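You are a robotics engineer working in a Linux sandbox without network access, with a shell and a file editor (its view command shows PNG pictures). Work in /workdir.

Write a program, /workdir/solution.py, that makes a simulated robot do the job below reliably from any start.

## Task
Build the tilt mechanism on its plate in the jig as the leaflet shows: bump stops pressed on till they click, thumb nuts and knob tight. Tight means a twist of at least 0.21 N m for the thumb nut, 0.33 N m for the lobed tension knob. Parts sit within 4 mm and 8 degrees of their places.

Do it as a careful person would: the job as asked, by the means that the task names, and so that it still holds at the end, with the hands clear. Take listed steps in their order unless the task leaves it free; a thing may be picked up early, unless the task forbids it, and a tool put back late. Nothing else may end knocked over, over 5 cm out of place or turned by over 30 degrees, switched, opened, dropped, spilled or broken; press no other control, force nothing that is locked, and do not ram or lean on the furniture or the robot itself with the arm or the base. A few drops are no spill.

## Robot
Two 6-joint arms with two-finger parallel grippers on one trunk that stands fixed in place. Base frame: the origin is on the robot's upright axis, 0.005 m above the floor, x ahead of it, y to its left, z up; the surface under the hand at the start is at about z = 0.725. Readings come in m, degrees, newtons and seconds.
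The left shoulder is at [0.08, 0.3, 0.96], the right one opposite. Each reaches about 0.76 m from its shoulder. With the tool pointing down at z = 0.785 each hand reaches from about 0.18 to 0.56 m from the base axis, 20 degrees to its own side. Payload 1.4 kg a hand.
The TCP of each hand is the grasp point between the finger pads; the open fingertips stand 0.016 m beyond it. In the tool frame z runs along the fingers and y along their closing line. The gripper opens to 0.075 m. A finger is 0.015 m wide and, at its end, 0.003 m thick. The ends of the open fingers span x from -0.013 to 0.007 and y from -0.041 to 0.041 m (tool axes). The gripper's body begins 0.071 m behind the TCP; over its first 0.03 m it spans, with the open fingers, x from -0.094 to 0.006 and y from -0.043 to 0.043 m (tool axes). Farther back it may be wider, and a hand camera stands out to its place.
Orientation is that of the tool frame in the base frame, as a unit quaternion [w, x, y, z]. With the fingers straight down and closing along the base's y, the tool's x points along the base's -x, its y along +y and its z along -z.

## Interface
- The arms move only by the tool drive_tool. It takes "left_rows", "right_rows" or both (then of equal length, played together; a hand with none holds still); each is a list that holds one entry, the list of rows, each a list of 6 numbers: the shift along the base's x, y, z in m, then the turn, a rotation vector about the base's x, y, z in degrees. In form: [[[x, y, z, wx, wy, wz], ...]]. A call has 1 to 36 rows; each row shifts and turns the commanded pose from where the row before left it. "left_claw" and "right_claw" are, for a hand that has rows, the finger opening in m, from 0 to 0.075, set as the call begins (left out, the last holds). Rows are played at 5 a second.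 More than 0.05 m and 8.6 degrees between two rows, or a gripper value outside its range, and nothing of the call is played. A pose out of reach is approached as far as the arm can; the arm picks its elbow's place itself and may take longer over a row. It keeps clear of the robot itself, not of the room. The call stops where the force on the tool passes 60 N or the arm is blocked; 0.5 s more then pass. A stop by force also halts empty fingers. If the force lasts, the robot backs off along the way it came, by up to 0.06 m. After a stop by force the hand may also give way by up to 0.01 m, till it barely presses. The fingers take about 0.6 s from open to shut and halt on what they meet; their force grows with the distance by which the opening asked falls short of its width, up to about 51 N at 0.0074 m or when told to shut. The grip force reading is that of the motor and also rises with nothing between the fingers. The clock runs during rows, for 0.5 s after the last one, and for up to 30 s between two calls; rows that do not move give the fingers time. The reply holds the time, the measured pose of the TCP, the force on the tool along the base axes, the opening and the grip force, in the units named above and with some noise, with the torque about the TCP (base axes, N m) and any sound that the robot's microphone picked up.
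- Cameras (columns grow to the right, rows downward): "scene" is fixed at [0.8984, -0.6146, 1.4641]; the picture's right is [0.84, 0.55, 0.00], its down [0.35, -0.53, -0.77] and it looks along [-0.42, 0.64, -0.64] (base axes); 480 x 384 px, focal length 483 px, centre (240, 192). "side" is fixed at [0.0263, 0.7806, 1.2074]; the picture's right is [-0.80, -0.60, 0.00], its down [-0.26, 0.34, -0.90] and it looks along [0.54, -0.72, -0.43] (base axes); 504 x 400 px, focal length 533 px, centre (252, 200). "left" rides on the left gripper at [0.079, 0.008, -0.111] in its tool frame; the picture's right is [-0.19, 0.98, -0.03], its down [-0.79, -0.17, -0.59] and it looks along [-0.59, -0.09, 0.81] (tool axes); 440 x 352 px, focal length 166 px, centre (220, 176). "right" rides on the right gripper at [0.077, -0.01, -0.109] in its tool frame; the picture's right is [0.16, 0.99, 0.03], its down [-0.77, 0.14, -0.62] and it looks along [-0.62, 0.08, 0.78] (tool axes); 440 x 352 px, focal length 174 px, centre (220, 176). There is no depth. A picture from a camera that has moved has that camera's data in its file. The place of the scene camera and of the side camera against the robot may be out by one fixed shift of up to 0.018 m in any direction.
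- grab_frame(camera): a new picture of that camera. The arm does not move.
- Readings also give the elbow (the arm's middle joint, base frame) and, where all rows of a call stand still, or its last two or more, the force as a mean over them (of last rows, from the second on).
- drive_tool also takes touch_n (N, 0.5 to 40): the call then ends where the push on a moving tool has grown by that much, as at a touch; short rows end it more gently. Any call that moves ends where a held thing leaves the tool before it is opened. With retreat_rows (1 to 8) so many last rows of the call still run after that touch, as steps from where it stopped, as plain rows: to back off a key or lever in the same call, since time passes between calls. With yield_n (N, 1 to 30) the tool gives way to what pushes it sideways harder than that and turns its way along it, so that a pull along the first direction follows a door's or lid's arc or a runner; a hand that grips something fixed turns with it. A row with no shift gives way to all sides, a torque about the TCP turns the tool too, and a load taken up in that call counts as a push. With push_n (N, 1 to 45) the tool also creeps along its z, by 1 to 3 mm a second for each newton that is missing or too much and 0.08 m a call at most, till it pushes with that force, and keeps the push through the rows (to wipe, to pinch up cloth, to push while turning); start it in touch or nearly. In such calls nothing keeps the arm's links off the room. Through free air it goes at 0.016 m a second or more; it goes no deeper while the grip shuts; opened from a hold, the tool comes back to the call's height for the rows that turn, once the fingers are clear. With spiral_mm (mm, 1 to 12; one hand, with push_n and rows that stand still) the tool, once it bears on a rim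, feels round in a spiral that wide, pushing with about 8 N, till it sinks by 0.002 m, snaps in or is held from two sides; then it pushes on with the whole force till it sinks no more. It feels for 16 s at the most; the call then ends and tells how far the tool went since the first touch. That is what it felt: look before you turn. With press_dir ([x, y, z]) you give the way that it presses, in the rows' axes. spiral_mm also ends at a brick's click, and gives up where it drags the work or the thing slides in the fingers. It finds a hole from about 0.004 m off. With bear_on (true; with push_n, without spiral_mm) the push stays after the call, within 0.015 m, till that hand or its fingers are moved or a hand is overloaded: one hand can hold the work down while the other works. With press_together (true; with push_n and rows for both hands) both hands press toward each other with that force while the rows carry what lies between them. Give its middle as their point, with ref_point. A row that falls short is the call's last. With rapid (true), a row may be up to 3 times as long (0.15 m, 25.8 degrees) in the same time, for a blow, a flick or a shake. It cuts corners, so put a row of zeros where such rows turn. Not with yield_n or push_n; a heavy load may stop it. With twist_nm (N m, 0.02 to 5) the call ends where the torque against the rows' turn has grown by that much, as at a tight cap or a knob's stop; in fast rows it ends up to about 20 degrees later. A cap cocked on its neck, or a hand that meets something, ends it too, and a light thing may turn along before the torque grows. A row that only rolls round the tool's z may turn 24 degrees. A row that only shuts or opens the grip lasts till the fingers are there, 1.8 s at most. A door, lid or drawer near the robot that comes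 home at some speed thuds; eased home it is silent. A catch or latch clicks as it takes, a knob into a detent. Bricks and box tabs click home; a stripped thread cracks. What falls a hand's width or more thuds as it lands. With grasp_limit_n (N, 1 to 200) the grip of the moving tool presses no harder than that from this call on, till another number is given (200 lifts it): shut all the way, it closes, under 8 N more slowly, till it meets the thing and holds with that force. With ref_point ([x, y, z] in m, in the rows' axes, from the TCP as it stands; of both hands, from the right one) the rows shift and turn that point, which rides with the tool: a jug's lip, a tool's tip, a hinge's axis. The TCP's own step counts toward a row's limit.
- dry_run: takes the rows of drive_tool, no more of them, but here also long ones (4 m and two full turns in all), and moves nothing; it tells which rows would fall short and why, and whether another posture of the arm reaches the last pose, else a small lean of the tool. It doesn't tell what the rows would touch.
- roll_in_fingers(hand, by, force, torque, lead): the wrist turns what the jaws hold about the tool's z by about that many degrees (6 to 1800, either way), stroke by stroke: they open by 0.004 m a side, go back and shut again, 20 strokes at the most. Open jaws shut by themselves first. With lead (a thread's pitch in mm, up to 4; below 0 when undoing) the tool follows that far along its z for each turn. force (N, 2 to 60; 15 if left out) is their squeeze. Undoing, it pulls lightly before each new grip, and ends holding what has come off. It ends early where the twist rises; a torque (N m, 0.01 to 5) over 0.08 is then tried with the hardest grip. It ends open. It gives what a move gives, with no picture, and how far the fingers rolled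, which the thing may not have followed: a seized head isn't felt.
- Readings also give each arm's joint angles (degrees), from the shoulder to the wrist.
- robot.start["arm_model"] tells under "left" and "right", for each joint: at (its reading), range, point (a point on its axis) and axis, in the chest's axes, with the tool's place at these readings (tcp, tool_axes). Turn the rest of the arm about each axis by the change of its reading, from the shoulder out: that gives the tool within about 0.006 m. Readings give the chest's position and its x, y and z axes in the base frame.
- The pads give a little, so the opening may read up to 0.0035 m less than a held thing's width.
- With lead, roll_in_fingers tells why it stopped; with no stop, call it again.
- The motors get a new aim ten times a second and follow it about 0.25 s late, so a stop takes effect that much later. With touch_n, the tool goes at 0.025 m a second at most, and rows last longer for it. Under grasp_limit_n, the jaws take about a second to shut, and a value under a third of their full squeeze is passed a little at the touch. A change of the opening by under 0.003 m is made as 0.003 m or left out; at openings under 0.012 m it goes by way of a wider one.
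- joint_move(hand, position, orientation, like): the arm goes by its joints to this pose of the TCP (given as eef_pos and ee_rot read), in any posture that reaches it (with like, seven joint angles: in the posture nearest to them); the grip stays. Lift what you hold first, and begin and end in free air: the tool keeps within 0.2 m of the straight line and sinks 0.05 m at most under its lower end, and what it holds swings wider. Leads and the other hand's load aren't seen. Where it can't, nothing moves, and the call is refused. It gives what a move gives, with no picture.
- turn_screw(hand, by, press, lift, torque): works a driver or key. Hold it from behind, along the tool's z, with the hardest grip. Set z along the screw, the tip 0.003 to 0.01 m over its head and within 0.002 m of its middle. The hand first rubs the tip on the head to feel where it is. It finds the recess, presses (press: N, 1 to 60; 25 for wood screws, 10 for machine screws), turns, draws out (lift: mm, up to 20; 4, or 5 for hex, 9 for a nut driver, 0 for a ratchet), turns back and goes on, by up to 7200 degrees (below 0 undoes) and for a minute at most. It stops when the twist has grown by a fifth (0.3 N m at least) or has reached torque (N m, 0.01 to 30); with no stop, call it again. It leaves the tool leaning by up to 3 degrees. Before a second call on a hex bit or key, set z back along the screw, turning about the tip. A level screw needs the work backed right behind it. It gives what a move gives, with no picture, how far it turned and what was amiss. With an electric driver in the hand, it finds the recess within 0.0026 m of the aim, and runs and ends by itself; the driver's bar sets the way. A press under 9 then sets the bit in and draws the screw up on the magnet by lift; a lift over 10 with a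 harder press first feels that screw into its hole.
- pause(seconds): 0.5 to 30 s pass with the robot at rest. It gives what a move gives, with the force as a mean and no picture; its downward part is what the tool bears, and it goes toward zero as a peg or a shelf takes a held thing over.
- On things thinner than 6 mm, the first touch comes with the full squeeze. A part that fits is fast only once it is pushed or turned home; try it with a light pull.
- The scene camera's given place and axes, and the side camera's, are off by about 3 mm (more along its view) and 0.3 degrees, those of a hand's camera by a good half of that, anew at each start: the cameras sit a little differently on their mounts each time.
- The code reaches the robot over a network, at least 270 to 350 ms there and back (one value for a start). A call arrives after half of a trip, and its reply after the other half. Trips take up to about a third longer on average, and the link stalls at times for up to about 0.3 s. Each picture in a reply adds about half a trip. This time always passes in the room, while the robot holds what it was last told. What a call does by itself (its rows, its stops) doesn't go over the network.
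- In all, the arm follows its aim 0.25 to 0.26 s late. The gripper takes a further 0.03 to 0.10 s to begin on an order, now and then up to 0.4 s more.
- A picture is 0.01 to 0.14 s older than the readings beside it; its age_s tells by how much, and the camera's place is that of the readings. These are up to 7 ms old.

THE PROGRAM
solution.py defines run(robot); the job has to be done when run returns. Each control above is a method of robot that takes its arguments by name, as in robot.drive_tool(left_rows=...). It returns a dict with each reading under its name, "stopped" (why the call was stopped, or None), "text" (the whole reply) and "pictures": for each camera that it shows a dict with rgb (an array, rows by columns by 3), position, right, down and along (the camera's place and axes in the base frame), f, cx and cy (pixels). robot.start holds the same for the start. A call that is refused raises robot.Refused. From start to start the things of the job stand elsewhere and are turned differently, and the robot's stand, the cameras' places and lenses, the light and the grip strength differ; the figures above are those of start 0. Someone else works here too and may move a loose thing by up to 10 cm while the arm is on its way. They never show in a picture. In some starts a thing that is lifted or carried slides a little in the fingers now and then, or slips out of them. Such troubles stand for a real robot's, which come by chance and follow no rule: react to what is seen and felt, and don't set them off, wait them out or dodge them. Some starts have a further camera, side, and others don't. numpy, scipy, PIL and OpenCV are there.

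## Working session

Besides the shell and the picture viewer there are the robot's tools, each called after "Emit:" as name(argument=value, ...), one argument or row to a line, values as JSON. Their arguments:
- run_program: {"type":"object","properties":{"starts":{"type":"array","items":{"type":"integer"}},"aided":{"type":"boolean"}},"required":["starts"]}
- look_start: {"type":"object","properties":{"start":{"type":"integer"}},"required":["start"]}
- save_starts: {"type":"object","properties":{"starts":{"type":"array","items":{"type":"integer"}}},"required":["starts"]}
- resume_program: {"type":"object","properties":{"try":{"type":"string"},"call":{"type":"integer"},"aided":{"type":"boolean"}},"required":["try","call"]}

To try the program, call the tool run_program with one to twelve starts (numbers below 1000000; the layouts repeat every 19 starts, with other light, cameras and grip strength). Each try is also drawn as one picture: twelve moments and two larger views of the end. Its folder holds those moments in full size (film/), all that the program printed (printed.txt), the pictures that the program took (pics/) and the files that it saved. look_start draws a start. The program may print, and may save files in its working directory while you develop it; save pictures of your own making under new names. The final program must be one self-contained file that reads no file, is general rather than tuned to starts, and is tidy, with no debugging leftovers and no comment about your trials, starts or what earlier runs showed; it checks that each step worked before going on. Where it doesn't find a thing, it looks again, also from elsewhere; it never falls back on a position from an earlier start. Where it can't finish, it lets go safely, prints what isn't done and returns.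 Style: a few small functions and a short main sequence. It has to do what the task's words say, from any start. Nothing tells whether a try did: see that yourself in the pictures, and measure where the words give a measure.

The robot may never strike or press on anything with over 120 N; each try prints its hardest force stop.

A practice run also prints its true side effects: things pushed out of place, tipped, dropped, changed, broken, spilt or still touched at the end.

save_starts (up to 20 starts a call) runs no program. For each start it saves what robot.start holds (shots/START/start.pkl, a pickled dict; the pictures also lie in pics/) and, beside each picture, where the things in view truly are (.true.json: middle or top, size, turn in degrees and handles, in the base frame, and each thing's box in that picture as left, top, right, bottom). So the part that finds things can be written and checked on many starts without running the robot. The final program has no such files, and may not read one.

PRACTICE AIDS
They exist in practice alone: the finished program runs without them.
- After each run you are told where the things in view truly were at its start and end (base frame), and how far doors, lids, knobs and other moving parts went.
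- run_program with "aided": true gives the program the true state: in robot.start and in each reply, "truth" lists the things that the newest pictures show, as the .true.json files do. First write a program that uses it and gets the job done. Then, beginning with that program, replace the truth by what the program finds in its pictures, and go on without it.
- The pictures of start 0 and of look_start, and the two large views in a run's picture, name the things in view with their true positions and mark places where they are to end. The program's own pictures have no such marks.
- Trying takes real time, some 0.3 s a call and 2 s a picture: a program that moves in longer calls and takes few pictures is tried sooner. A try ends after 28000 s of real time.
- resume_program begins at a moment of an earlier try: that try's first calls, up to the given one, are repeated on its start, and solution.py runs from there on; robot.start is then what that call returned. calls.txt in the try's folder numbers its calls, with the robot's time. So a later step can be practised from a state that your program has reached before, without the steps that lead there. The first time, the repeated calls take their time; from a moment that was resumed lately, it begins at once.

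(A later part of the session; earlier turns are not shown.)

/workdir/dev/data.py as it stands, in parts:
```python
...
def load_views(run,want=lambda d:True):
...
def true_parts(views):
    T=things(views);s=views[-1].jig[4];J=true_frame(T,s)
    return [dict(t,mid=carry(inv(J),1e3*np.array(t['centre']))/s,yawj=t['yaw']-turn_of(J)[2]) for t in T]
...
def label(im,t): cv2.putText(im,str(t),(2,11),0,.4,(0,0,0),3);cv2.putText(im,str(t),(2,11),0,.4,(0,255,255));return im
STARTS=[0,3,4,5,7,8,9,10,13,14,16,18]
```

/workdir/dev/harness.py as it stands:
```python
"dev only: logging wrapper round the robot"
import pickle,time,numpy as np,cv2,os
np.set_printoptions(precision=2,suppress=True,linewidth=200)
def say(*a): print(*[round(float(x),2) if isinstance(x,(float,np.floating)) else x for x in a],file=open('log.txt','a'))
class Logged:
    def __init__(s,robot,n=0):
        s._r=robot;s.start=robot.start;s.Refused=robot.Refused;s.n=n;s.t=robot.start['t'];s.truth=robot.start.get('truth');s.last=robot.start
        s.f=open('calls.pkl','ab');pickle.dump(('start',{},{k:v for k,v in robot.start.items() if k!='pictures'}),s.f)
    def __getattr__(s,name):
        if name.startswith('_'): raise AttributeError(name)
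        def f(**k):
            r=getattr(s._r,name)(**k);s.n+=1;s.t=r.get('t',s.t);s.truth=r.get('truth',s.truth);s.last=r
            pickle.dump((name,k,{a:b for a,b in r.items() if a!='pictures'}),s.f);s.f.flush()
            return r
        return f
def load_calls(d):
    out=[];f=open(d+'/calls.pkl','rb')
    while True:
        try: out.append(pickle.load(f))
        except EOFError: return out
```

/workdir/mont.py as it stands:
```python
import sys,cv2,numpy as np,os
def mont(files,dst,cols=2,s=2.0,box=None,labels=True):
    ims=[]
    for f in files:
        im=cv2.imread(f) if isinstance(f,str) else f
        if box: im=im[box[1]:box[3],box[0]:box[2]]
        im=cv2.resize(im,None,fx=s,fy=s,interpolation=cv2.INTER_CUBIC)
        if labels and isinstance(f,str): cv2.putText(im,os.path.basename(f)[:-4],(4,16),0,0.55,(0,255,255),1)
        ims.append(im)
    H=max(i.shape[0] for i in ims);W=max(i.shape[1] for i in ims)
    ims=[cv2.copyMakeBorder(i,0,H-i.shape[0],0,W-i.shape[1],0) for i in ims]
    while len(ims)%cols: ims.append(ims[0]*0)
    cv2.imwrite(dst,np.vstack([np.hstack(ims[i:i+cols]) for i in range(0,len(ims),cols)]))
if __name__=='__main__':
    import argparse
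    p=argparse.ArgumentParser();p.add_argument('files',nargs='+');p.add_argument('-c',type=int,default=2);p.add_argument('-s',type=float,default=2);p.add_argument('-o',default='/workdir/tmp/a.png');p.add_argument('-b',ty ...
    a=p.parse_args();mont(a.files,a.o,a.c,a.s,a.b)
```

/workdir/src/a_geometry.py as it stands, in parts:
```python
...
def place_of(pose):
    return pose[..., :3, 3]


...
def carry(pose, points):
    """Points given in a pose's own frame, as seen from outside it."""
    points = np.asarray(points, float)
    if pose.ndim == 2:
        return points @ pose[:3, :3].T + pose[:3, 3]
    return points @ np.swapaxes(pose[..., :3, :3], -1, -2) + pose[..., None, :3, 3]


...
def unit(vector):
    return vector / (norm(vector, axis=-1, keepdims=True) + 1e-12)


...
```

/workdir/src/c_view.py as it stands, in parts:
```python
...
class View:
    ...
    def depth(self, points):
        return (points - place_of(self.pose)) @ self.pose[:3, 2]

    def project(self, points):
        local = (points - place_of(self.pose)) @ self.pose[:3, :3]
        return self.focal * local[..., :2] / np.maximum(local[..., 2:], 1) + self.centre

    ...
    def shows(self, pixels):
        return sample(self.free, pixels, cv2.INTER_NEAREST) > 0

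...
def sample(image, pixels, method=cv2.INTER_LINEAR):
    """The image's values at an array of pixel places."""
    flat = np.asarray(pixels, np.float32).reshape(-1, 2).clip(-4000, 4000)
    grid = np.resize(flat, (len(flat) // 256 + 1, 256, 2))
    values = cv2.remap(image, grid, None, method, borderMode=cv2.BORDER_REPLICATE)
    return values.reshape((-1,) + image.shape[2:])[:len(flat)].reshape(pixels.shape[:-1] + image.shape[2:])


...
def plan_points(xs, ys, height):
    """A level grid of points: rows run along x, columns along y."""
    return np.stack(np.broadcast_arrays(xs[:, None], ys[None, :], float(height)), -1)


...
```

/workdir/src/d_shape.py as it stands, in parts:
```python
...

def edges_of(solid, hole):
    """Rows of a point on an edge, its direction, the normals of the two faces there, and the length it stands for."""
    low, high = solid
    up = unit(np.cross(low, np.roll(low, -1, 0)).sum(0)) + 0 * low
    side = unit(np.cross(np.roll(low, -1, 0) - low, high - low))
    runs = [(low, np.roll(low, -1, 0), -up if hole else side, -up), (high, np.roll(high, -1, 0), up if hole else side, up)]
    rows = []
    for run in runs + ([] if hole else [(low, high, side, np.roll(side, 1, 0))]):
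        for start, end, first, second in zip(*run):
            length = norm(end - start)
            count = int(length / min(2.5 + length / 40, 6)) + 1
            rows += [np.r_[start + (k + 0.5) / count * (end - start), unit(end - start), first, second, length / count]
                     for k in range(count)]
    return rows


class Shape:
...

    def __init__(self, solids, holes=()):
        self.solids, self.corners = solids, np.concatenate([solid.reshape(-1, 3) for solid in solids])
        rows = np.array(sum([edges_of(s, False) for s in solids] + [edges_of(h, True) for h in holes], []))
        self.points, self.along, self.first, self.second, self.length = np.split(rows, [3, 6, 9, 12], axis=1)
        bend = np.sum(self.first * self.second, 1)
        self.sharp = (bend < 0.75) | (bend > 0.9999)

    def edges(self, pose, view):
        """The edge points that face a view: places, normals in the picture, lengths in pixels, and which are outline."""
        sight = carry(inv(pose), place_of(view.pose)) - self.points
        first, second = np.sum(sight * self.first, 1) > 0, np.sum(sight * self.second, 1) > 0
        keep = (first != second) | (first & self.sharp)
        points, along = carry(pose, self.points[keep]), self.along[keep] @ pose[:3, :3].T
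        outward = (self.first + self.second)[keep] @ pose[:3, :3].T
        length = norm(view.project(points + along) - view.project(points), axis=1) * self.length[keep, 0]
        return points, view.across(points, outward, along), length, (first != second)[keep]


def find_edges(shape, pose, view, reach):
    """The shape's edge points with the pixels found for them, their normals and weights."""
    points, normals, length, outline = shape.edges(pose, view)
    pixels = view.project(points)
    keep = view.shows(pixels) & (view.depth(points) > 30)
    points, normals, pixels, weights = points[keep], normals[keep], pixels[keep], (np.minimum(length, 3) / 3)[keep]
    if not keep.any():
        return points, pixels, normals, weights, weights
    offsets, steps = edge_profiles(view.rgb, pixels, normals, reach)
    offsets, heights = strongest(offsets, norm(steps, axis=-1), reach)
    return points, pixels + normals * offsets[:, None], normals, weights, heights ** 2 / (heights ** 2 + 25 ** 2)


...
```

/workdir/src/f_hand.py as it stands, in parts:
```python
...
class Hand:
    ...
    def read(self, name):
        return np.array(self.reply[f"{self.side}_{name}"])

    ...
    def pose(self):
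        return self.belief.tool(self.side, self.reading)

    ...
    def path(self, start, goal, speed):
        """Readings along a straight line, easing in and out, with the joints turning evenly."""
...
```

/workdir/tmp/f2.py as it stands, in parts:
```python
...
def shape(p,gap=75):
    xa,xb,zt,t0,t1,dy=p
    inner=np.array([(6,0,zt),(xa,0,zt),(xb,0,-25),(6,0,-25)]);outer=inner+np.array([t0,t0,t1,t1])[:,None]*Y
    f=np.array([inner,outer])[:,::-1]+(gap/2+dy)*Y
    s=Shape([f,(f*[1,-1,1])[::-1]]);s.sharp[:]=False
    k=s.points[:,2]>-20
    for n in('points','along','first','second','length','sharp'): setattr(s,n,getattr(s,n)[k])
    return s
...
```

View /workdir/tmp/a.png

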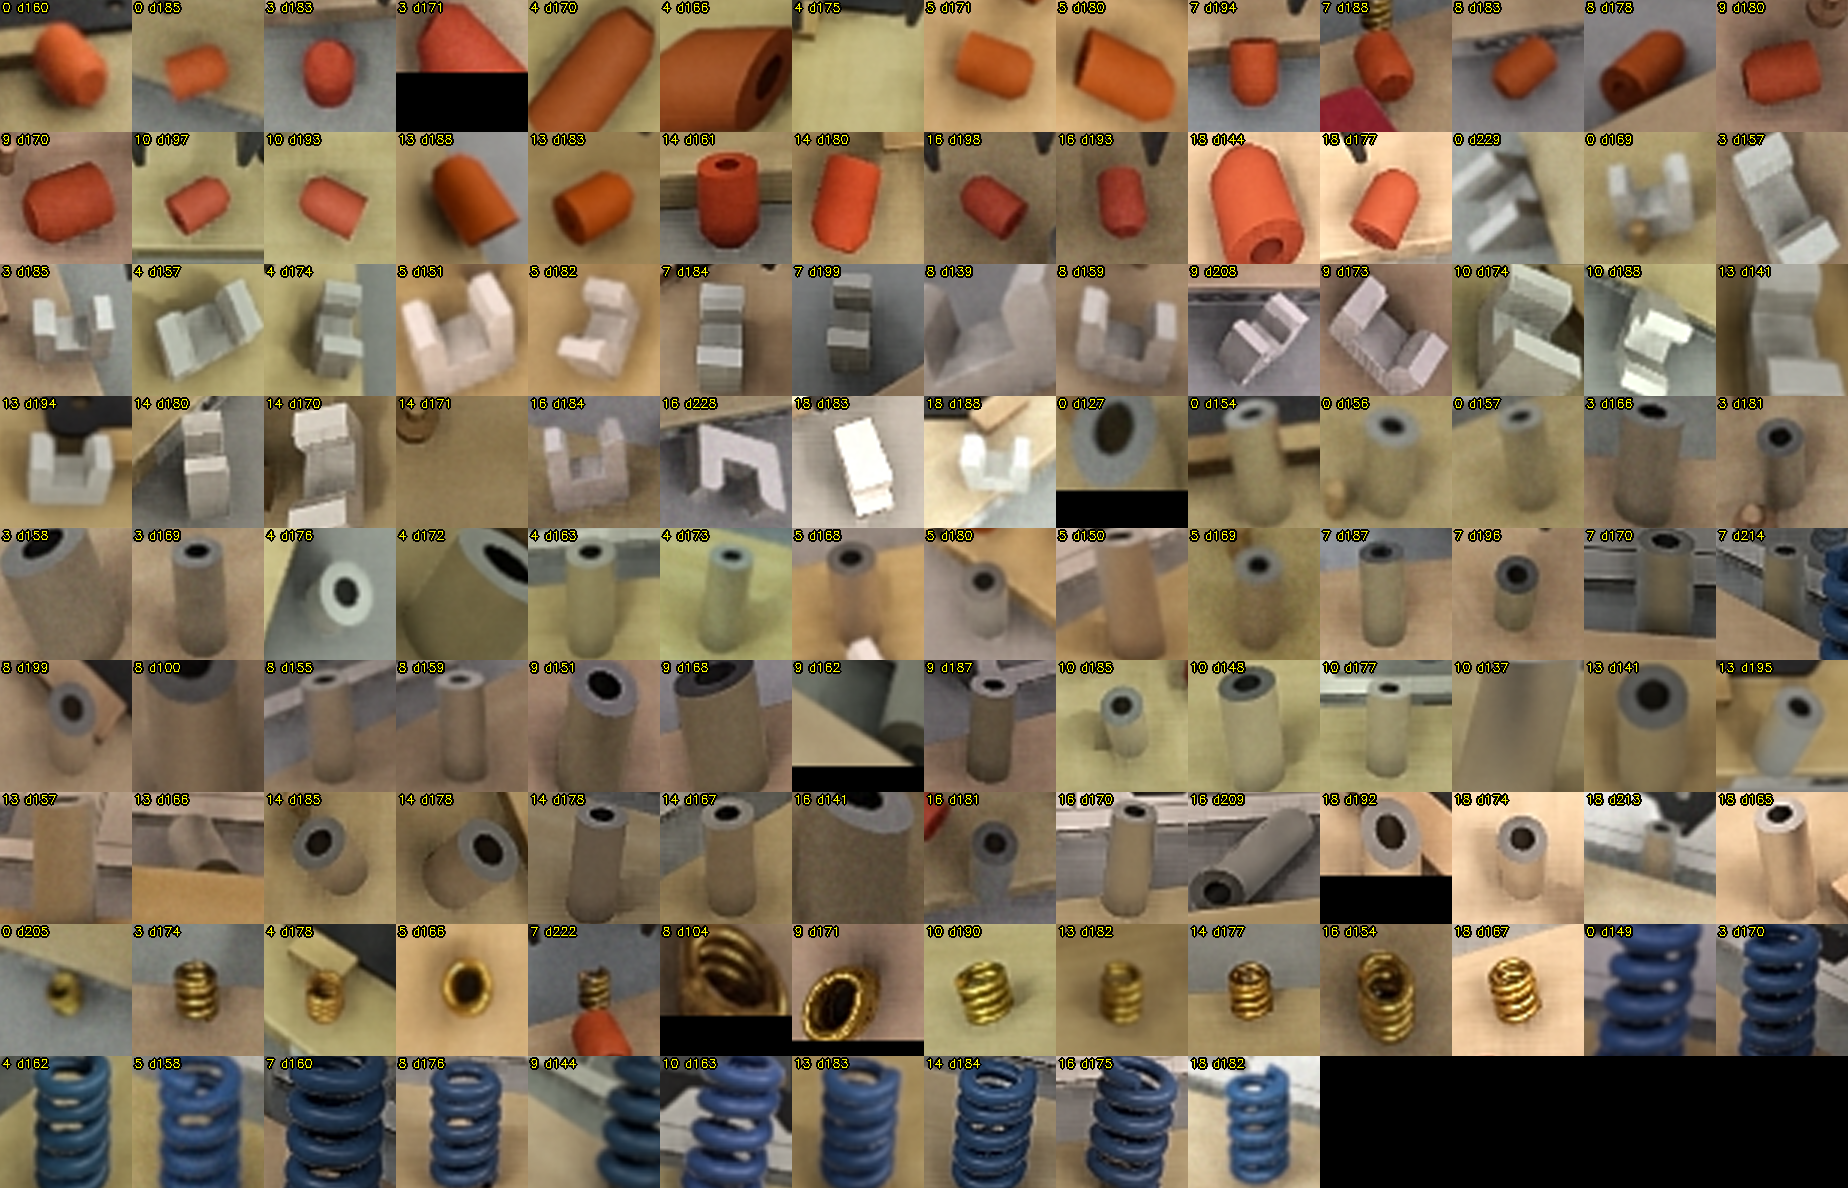

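```bash
cd /workdir && cat > tmp/v3.py <<'E'
import sys;sys.path[:0]=['/workdir/dev']
from data import *
rows=pickle.load(open('tmp/rows.pkl','rb'))
mont(rows['thumb nut'][:14],'tmp/b.png',14,1)
ims=[]
for i in (3,9,13,14):
    V=load_views(f'runs/010_start{i}',lambda d:d['tag'] in('pivot pin','height lever rod','mechanism cover','thrust disc'))
    for v in V[:4]: ims.append(label(cv2.resize(np.uint8(v.rgb[:170,60:380,::-1])[::-1,::-1],(462,245),interpolation=cv2.INTER_CUBIC),v.tag))
mont(ims,'tmp/c.png',4,1)
cv2.imwrite('tmp/a.png',np.vstack([cv2.imread('tmp/b.png'),cv2.imread('tmp/c.png')]))
E
python tmp/v3.py
```

```text
(no output)
```

View /workdir/tmp/a.png

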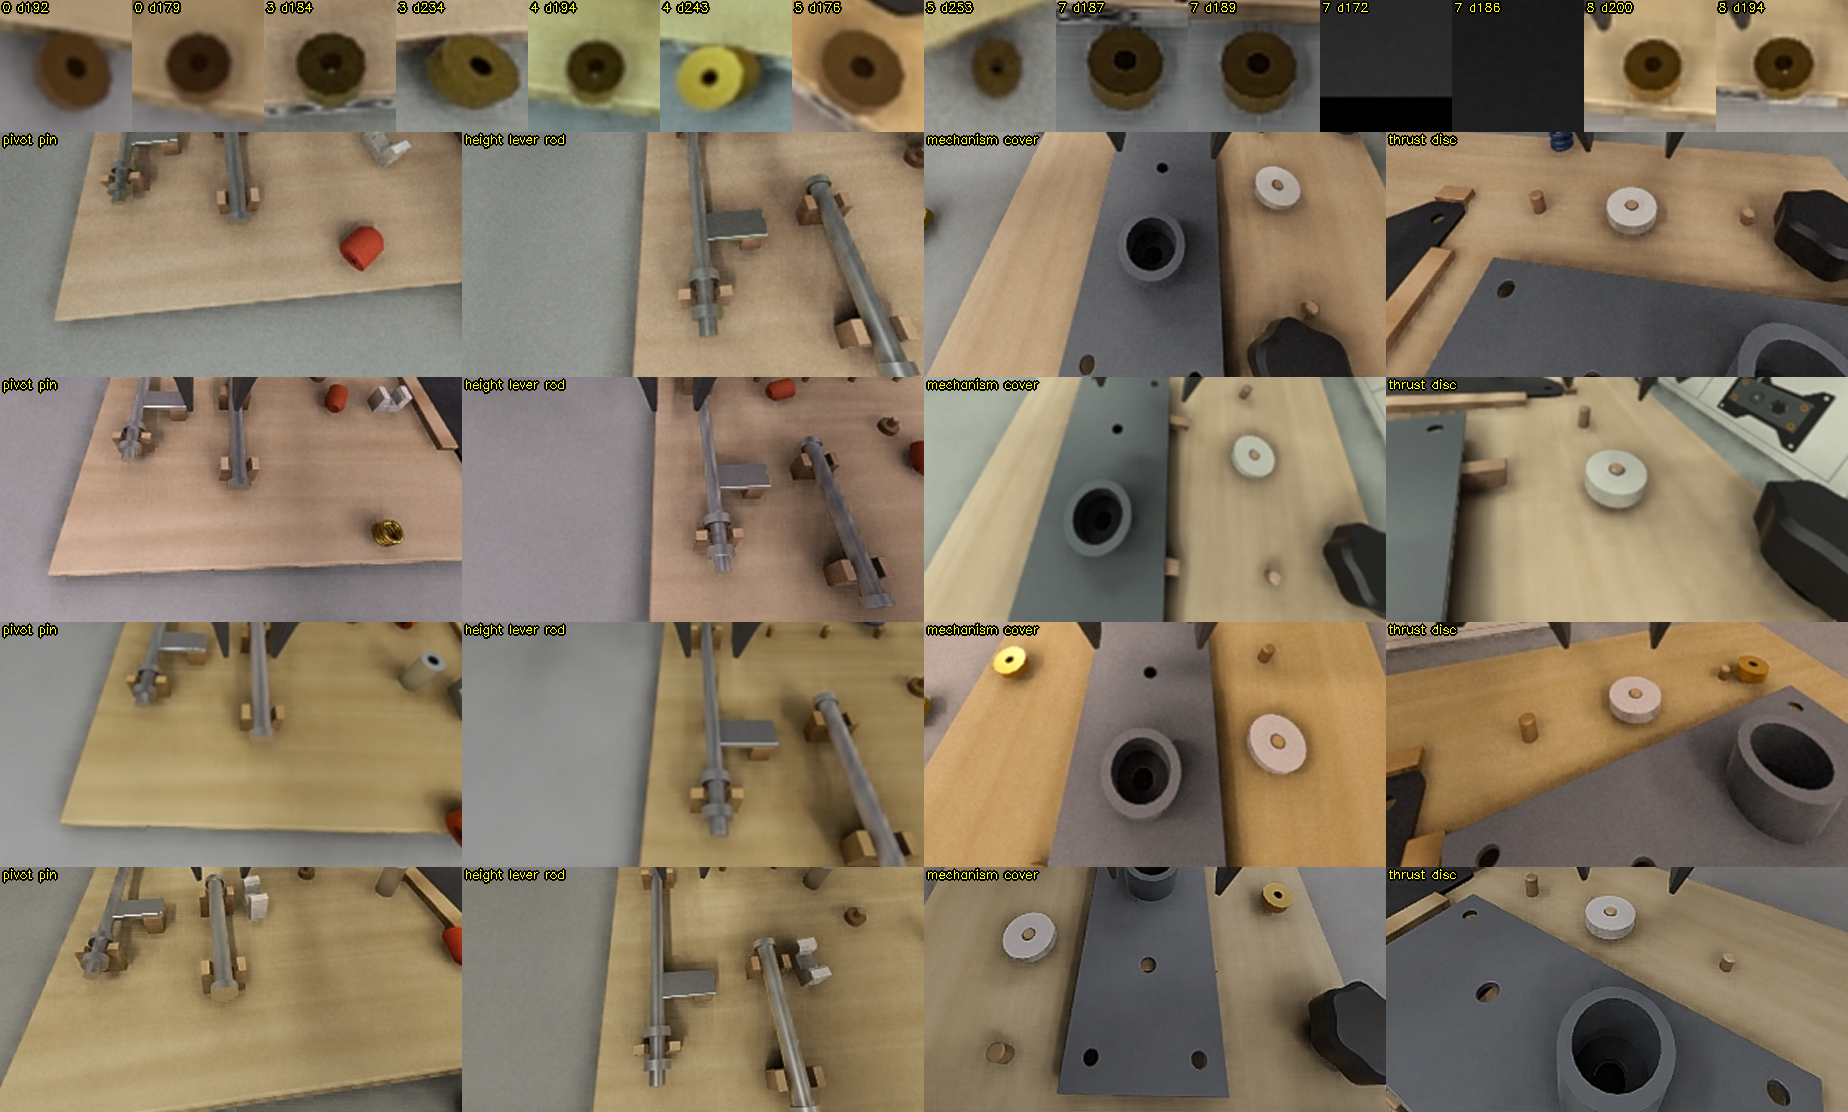

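```bash
cd /workdir && cat > tmp/col.py <<'E'
import sys;sys.path[:0]=['/workdir/dev']
from data import *
C={}
def add(n,V,p,rad=2.5):
    cs=[]
    V=[v for v in V if v.shows(v.project(p)) and v.depth(p)>30];V=sorted(V,key=lambda v:norm(place_of(v.pose)-p))[:5]
    for v in V: cs.append(sample(cv2.blur(v.rgb,(3,3)),v.project(p))/v.white)
    if cs: C.setdefault(n,[]).append(np.median(cs,0))
for i in STARTS:
    V=load_views(f'runs/010_start{i}',lambda d:d['tag']=='survey');T=true_parts(V)
    for side in('left','right'):
        P=plan_points(np.arange(-260,-150,10.),np.arange(-400,400,10.),TABLE).reshape(-1,3)
        w=np.median(np.concatenate([sample(v.rgb,v.project(P))[v.shows(v.project(P))&(v.depth(P)>30)] for v in V if v.side==side]),0);print(i,side,w,end=' ')
        for v in V:
            if v.side==side: v.white=w
    print()
    for t in T: add(t['name'],V,t['mid']+(np.array([0,0,-12]) if 'cover' in t['name'] else np.array([8,0,4]) if 'disc' in t['name'] else 0))
    for p in((150,350,0),(-90,-370,0),(-85,-20,0),(140,-40,0)): add('wood',V,np.array(p,float))
    for p in((-200,350,-12),(-200,0,-12),(-150,-300,-12),(0,440,-12)): add('table',V,np.array(p,float))
    add('plate',V,np.array((0,-100.,4)));add('paddle',V,np.array((106,365.,23)))
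for n,c in C.items():
    c=np.array(c);f=np.c_[np.log(c[:,0]/c[:,1]),np.log(c[:,1]/c[:,2]),np.log(c.mean(1))]
    print('%-18s'%n,*['%s %s'%(a,np.percentile(f[:,k],[0,10,50,90,100])) for k,a in enumerate(('r/g','g/b','L'))])
E
python tmp/col.py
```

```text
0 left [155.04 159.67 154.4 ] 0 right [147.   142.71 145.52] 
3 left [143.38 147.   141.14] 3 right [146.03 144.19 138.88] 
4 left [148.   154.94 145.22] 4 right [139.41 159.43 159.  ] 
5 left [174.51 159.   149.78] 5 right [150.56 151.12 145.25] 
7 left [143.11 146.41 151.05] 7 right [126.75 128.79 128.81] 
8 left [150.85 146.94 147.56] 8 right [161.39 156.   149.91] 
9 left [155.16 147.41 151.89] 9 right [168.81 176.47 160.88] 
10 left [156.25 163.79 152.27] 10 right [151.94 151.68 148.23] 
13 left [146.96 147.03 145.  ] 13 right [168.74 149.09 137.12] 
14 left [149.22 146.7  136.4 ] 14 right [135.31 133.52 132.72] 
16 left [142.   137.64 139.84] 16 right [150.69 142.03 137.  ] 
18 left [211.93 200.95 188.42] 18 right [180.2  186.32 180.38] 
saddle bush        r/g [0.01 0.02 0.03 0.05 0.07] g/b [0.   0.02 0.05 0.07 0.09] L [-0.27 -0.25 -0.09  0.07  0.35]
pivot pin          r/g [-0.   -0.    0.02  0.05  0.06] g/b [0.01 0.01 0.04 0.08 0.08] L [-0.49 -0.39 -0.19 -0.13 -0.12]
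small spring       r/g [0.16 0.22 0.28 0.34 0.35] g/b [0.56 0.67 0.86 1.04 1.22] L [-0.99 -0.95 -0.66 -0.48 -0.45]
height lever rod   r/g [0.07 0.11 0.13 0.19 0.21] g/b [0.17 0.19 0.28 0.37 0.4 ] L [-0.58 -0.4  -0.29 -0.17 -0.11]
spacer sleeve      r/g [0.01 0.03 0.12 0.16 0.22] g/b [0.03 0.13 0.23 0.33 0.37] L [-0.7  -0.56 -0.43 -0.29 -0.18]
mechanism cover    r/g [-0.04 -0.04 -0.03 -0.02 -0.01] g/b [-0.07 -0.06 -0.05 -0.04 -0.04] L [-0.84 -0.68 -0.55 -0.43 -0.42]
tension spring     r/g [-0.6  -0.43 -0.28 -0.15 -0.13] g/b [-0.42 -0.4  -0.35 -0.27 -0.24] L [-1.09 -1.06 -0.88 -0.74 -0.6 ]
thrust disc        r/g [0.   0.01 0.03 0.03 0.06] g/b [-0.01 -0.01  0.01  0.03  0.06] L [0.1  0.16 0.21 0.32 0.35]
bump stop          r/g [0.67 0.71 0.84 0.96 1.05] g/b [0.3  0.34 0.66 1.15 1.65] L [-0.89 -0.78 -0.54 -0.35 -0.3 ]
thumb nut          r/g [0.24 0.25 0.32 0.37 0.45] g/b [0.64 0.69 0.94 1.36 1.61] L [-1.55 -1.34 -1.11 -0.77 -0.31]
wood               r/g [0.08 0.1  0.13 0.19 0.52] g/b [0.11 0.17 0.28 0.39 0.96] L [-1.2  -0.25 -0.05  0.07  0.15]
table              r/g [-0.01 -0.01 -0.    0.    0.01] g/b [-0.02 -0.01 -0.    0.01  0.01] L [-0.16 -0.07  0.02  0.07  0.14]
plate              r/g [-0.03  0.01  0.02  0.03  0.04] g/b [-0.05 -0.04 -0.01  0.    0.02] L [-1.4  -1.3  -1.21 -1.07 -1.07]
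paddle             r/g [1.   1.01 1.13 1.38 1.45] g/b [-0.25 -0.22  0.    0.31  0.56] L [-0.87 -0.79 -0.71 -0.62 -0.59]
```

```bash
cd /workdir && cat > tmp/v4.py <<'E'
import sys;sys.path[:0]=['/workdir/dev']
from data import *
ims=[]
for i in (3,9,14,4):
    V=load_views(f'runs/010_start{i}',lambda d:d['tag'] not in('pull',) and d['side']=='right')
    P=plan_points(np.arange(60,260,2.),np.arange(-450,-150,2.),15);acc=0;n=0
    for v in V:
        if v.tag=='survey2':continue
        m=v.shows(v.project(P))&(v.depth(P)>30)&(norm(P-place_of(v.pose),axis=-1)<350);acc=acc+sample(v.rgb,v.project(P)).mean(-1)*m;n=n+m
    A=cv2.blur(np.where(n>1,acc/np.maximum(n,1),150),(15,15));p=P[np.unravel_index(A.argmin(),A.shape)];print(i,p)
    c=sorted([v for v in V if v.shows(v.project(p+[[25,25,0],[-25,25,0],[25,-25,0],[-25,-25,0]])).all() and v.depth(p)>30],key=lambda v:norm(place_of(v.pose)-p))[:7]
    for v in c:
        # virtual camera looking straight at p
        f=unit(p-place_of(v.pose));r=unit(np.cross(f,Z));u=np.cross(r,f);a,b=np.mgrid[33:-33:-.25,-33:33:.25]
        im=sample(v.rgb,v.project(p+a[...,None]*u+b[...,None]*r),cv2.INTER_CUBIC);im=np.uint8((im/255).clip(0,1)**.45*255)[...,::-1].copy()
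        ims.append(label(im,'%d el%.0f'%(i,np.degrees(np.arcsin(-f[2])))))
mont(ims,'tmp/a.png',7,1)
E
python tmp/v4.py
```

```text
3 [  66. -342.   15.]
9 [ 154. -300.   15.]
14 [ 220. -152.   15.]
4 [ 166. -242.   15.]
```

View /workdir/tmp/a.png

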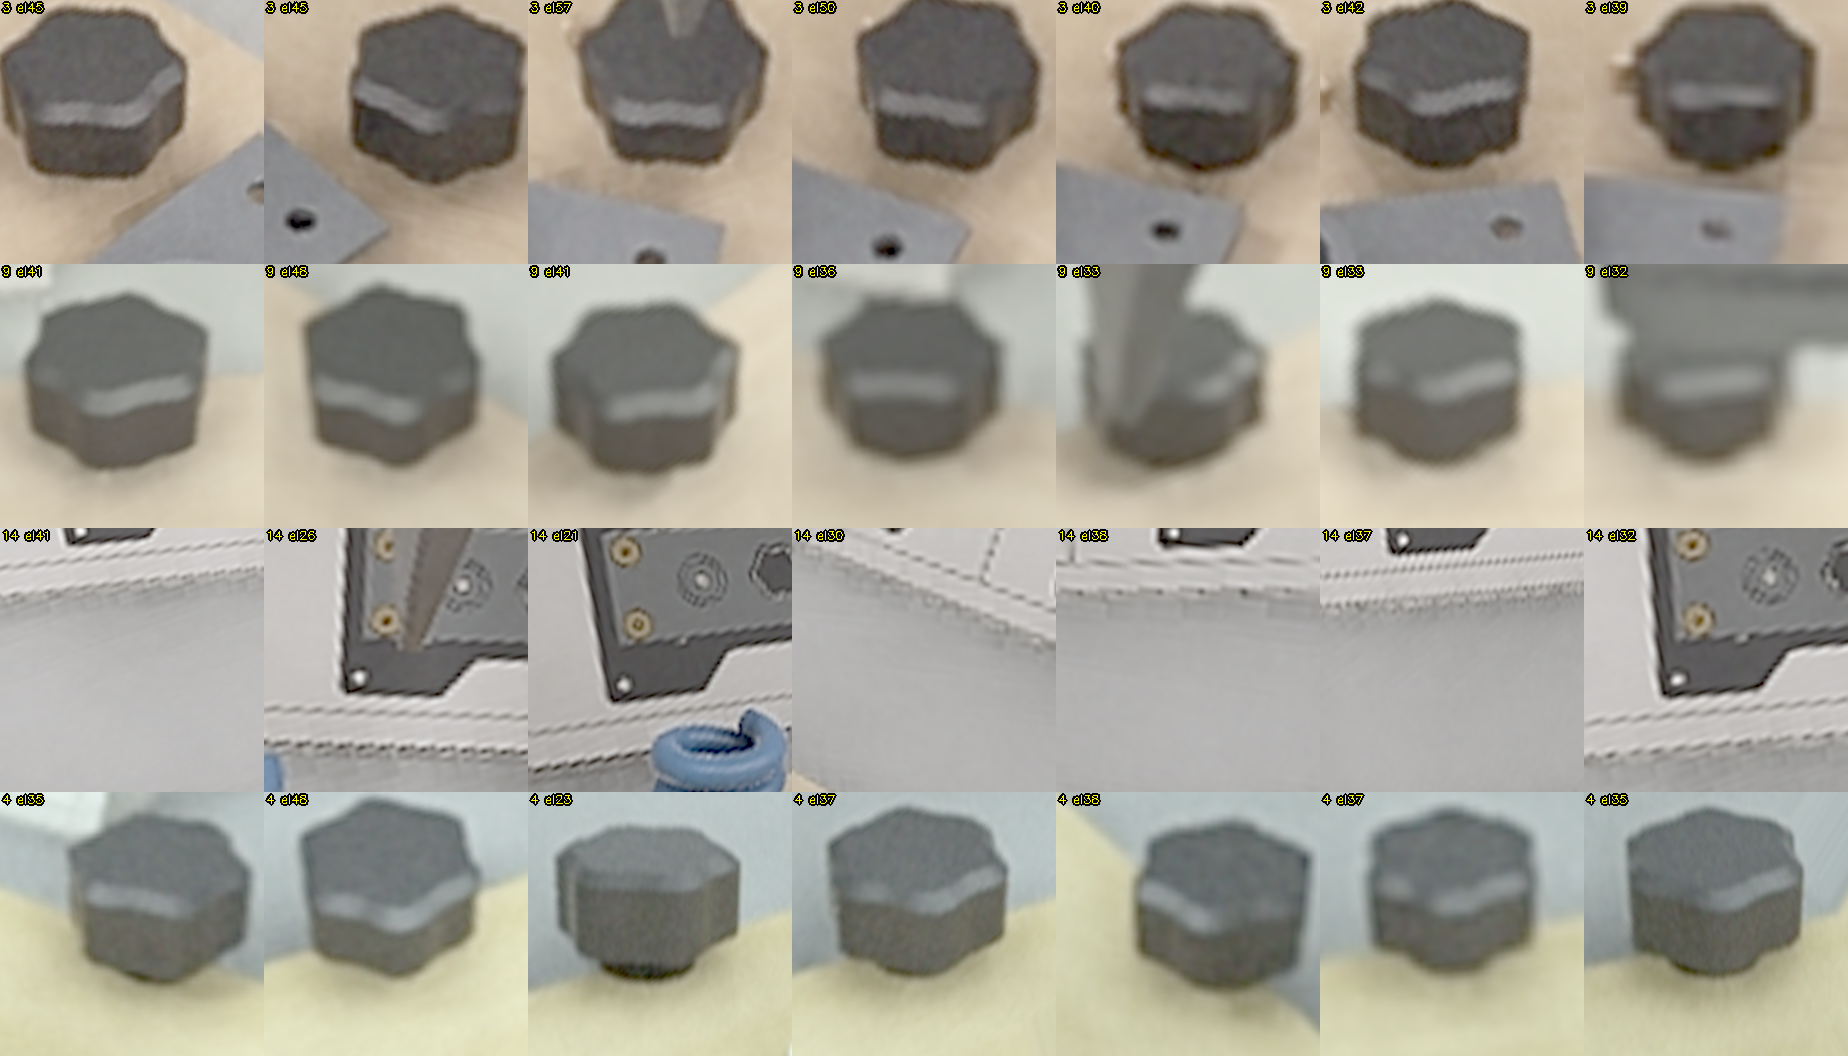

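```bash
cd /workdir && python - <<'E'
s=open('src/d_shape.py').read()
old=s[s.index("    def edges(self"):s.index("def find_edges")]
new='''    def edges(self, poses, view):
        """The edge points that face a view: whose pose they are, their places, normals in the picture, lengths in pixels."""
        sight = carry(inv(poses), [place_of(view.pose)]) - self.points
        first, second = np.sum(sight * self.first, -1) > 0, np.sum(sight * self.second, -1) > 0
        owner, index = np.nonzero((first != second) | (first & self.sharp))
        points, along = (np.einsum("nij,nj->ni", poses[owner, :3, :3], local[index]) for local in (self.points, self.along))
        points += place_of(poses)[owner]
        run = view.project(points + along) - view.project(points)
        return owner, points, unit(run)[:, ::-1] * [1, -1], norm(run, axis=1) * self.length[index, 0]


'''
s=s.replace(old,new).replace("points, normals, length, outline = shape.edges(pose, view)","_, points, normals, length = shape.edges(pose[None], view)")
s=s.replace("def edges_of(solid, hole):","def edges_of(solid, hole, pitch):").replace("count = int(length / min(2.5 + length / 40, 6)) + 1","count = int(length / min(pitch + length / 40, 2.5 * pitch)) + 1")
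s=s.replace("def __init__(self, solids, holes=()):","def __init__(self, solids, holes=(), pitch=3):").replace("edges_of(s, False)","edges_of(s, False, pitch)").replace("edges_of(h, True)","edges_of(h, True, pitch)")
s=s.replace('''    runs = [(low, np.roll(low, -1, 0), -up if hole else side, -up), (high, np.roll(high, -1, 0), up if hole else side, up)]
    rows = []
    for run in runs + ([] if hole else [(low, high, side, np.roll(side, 1, 0))]):
''','''    runs = [(low, np.roll(low, -1, 0), -up if hole else side, -up), (high, np.roll(high, -1, 0), up if hole else side, up)]
    rows = []
    for run in runs + ([] if hole else [(low, high, side, np.roll(side, 1, 0))]):
''')
open('src/d_shape.py','w').write(s)
E
cat > tmp/shapes_try.py <<'E'
E
sed -n 1,200p src/d_shape.py | sed -n 28,62p
```

```text
def edges_of(solid, hole, pitch):
    """Rows of a point on an edge, its direction, the normals of the two faces there, and the length it stands for."""
    low, high = solid
    up = unit(np.cross(low, np.roll(low, -1, 0)).sum(0)) + 0 * low
    side = unit(np.cross(np.roll(low, -1, 0) - low, high - low))
    runs = [(low, np.roll(low, -1, 0), -up if hole else side, -up), (high, np.roll(high, -1, 0), up if hole else side, up)]
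    rows = []
    for run in runs + ([] if hole else [(low, high, side, np.roll(side, 1, 0))]):
        for start, end, first, second in zip(*run):
            length = norm(end - start)
            count = int(length / min(pitch + length / 40, 2.5 * pitch)) + 1
            rows += [np.r_[start + (k + 0.5) / count * (end - start), unit(end - start), first, second, length / count]
                     for k in range(count)]
    return rows


class Shape:
    """Solids and the holes through them."""

    def __init__(self, solids, holes=(), pitch=3):
        self.solids, self.corners = solids, np.concatenate([solid.reshape(-1, 3) for solid in solids])
        rows = np.array(sum([edges_of(s, False, pitch) for s in solids] + [edges_of(h, True, pitch) for h in holes], []))
        self.points, self.along, self.first, self.second, self.length = np.split(rows, [3, 6, 9, 12], axis=1)
        bend = np.sum(self.first * self.second, 1)
        self.sharp = (bend < 0.75) | (bend > 0.9999)

    def edges(self, poses, view):
        """The edge points that face a view: whose pose they are, their places, normals in the picture, lengths in pixels."""
        sight = carry(inv(poses), [place_of(view.pose)]) - self.points
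        first, second = np.sum(sight * self.first, -1) > 0, np.sum(sight * self.second, -1) > 0
        owner, index = np.nonzero((first != second) | (first & self.sharp))
        points, along = (np.einsum("nij,nj->ni", poses[owner, :3, :3], local[index]) for local in (self.points, self.along))
        points += place_of(poses)[owner]
```

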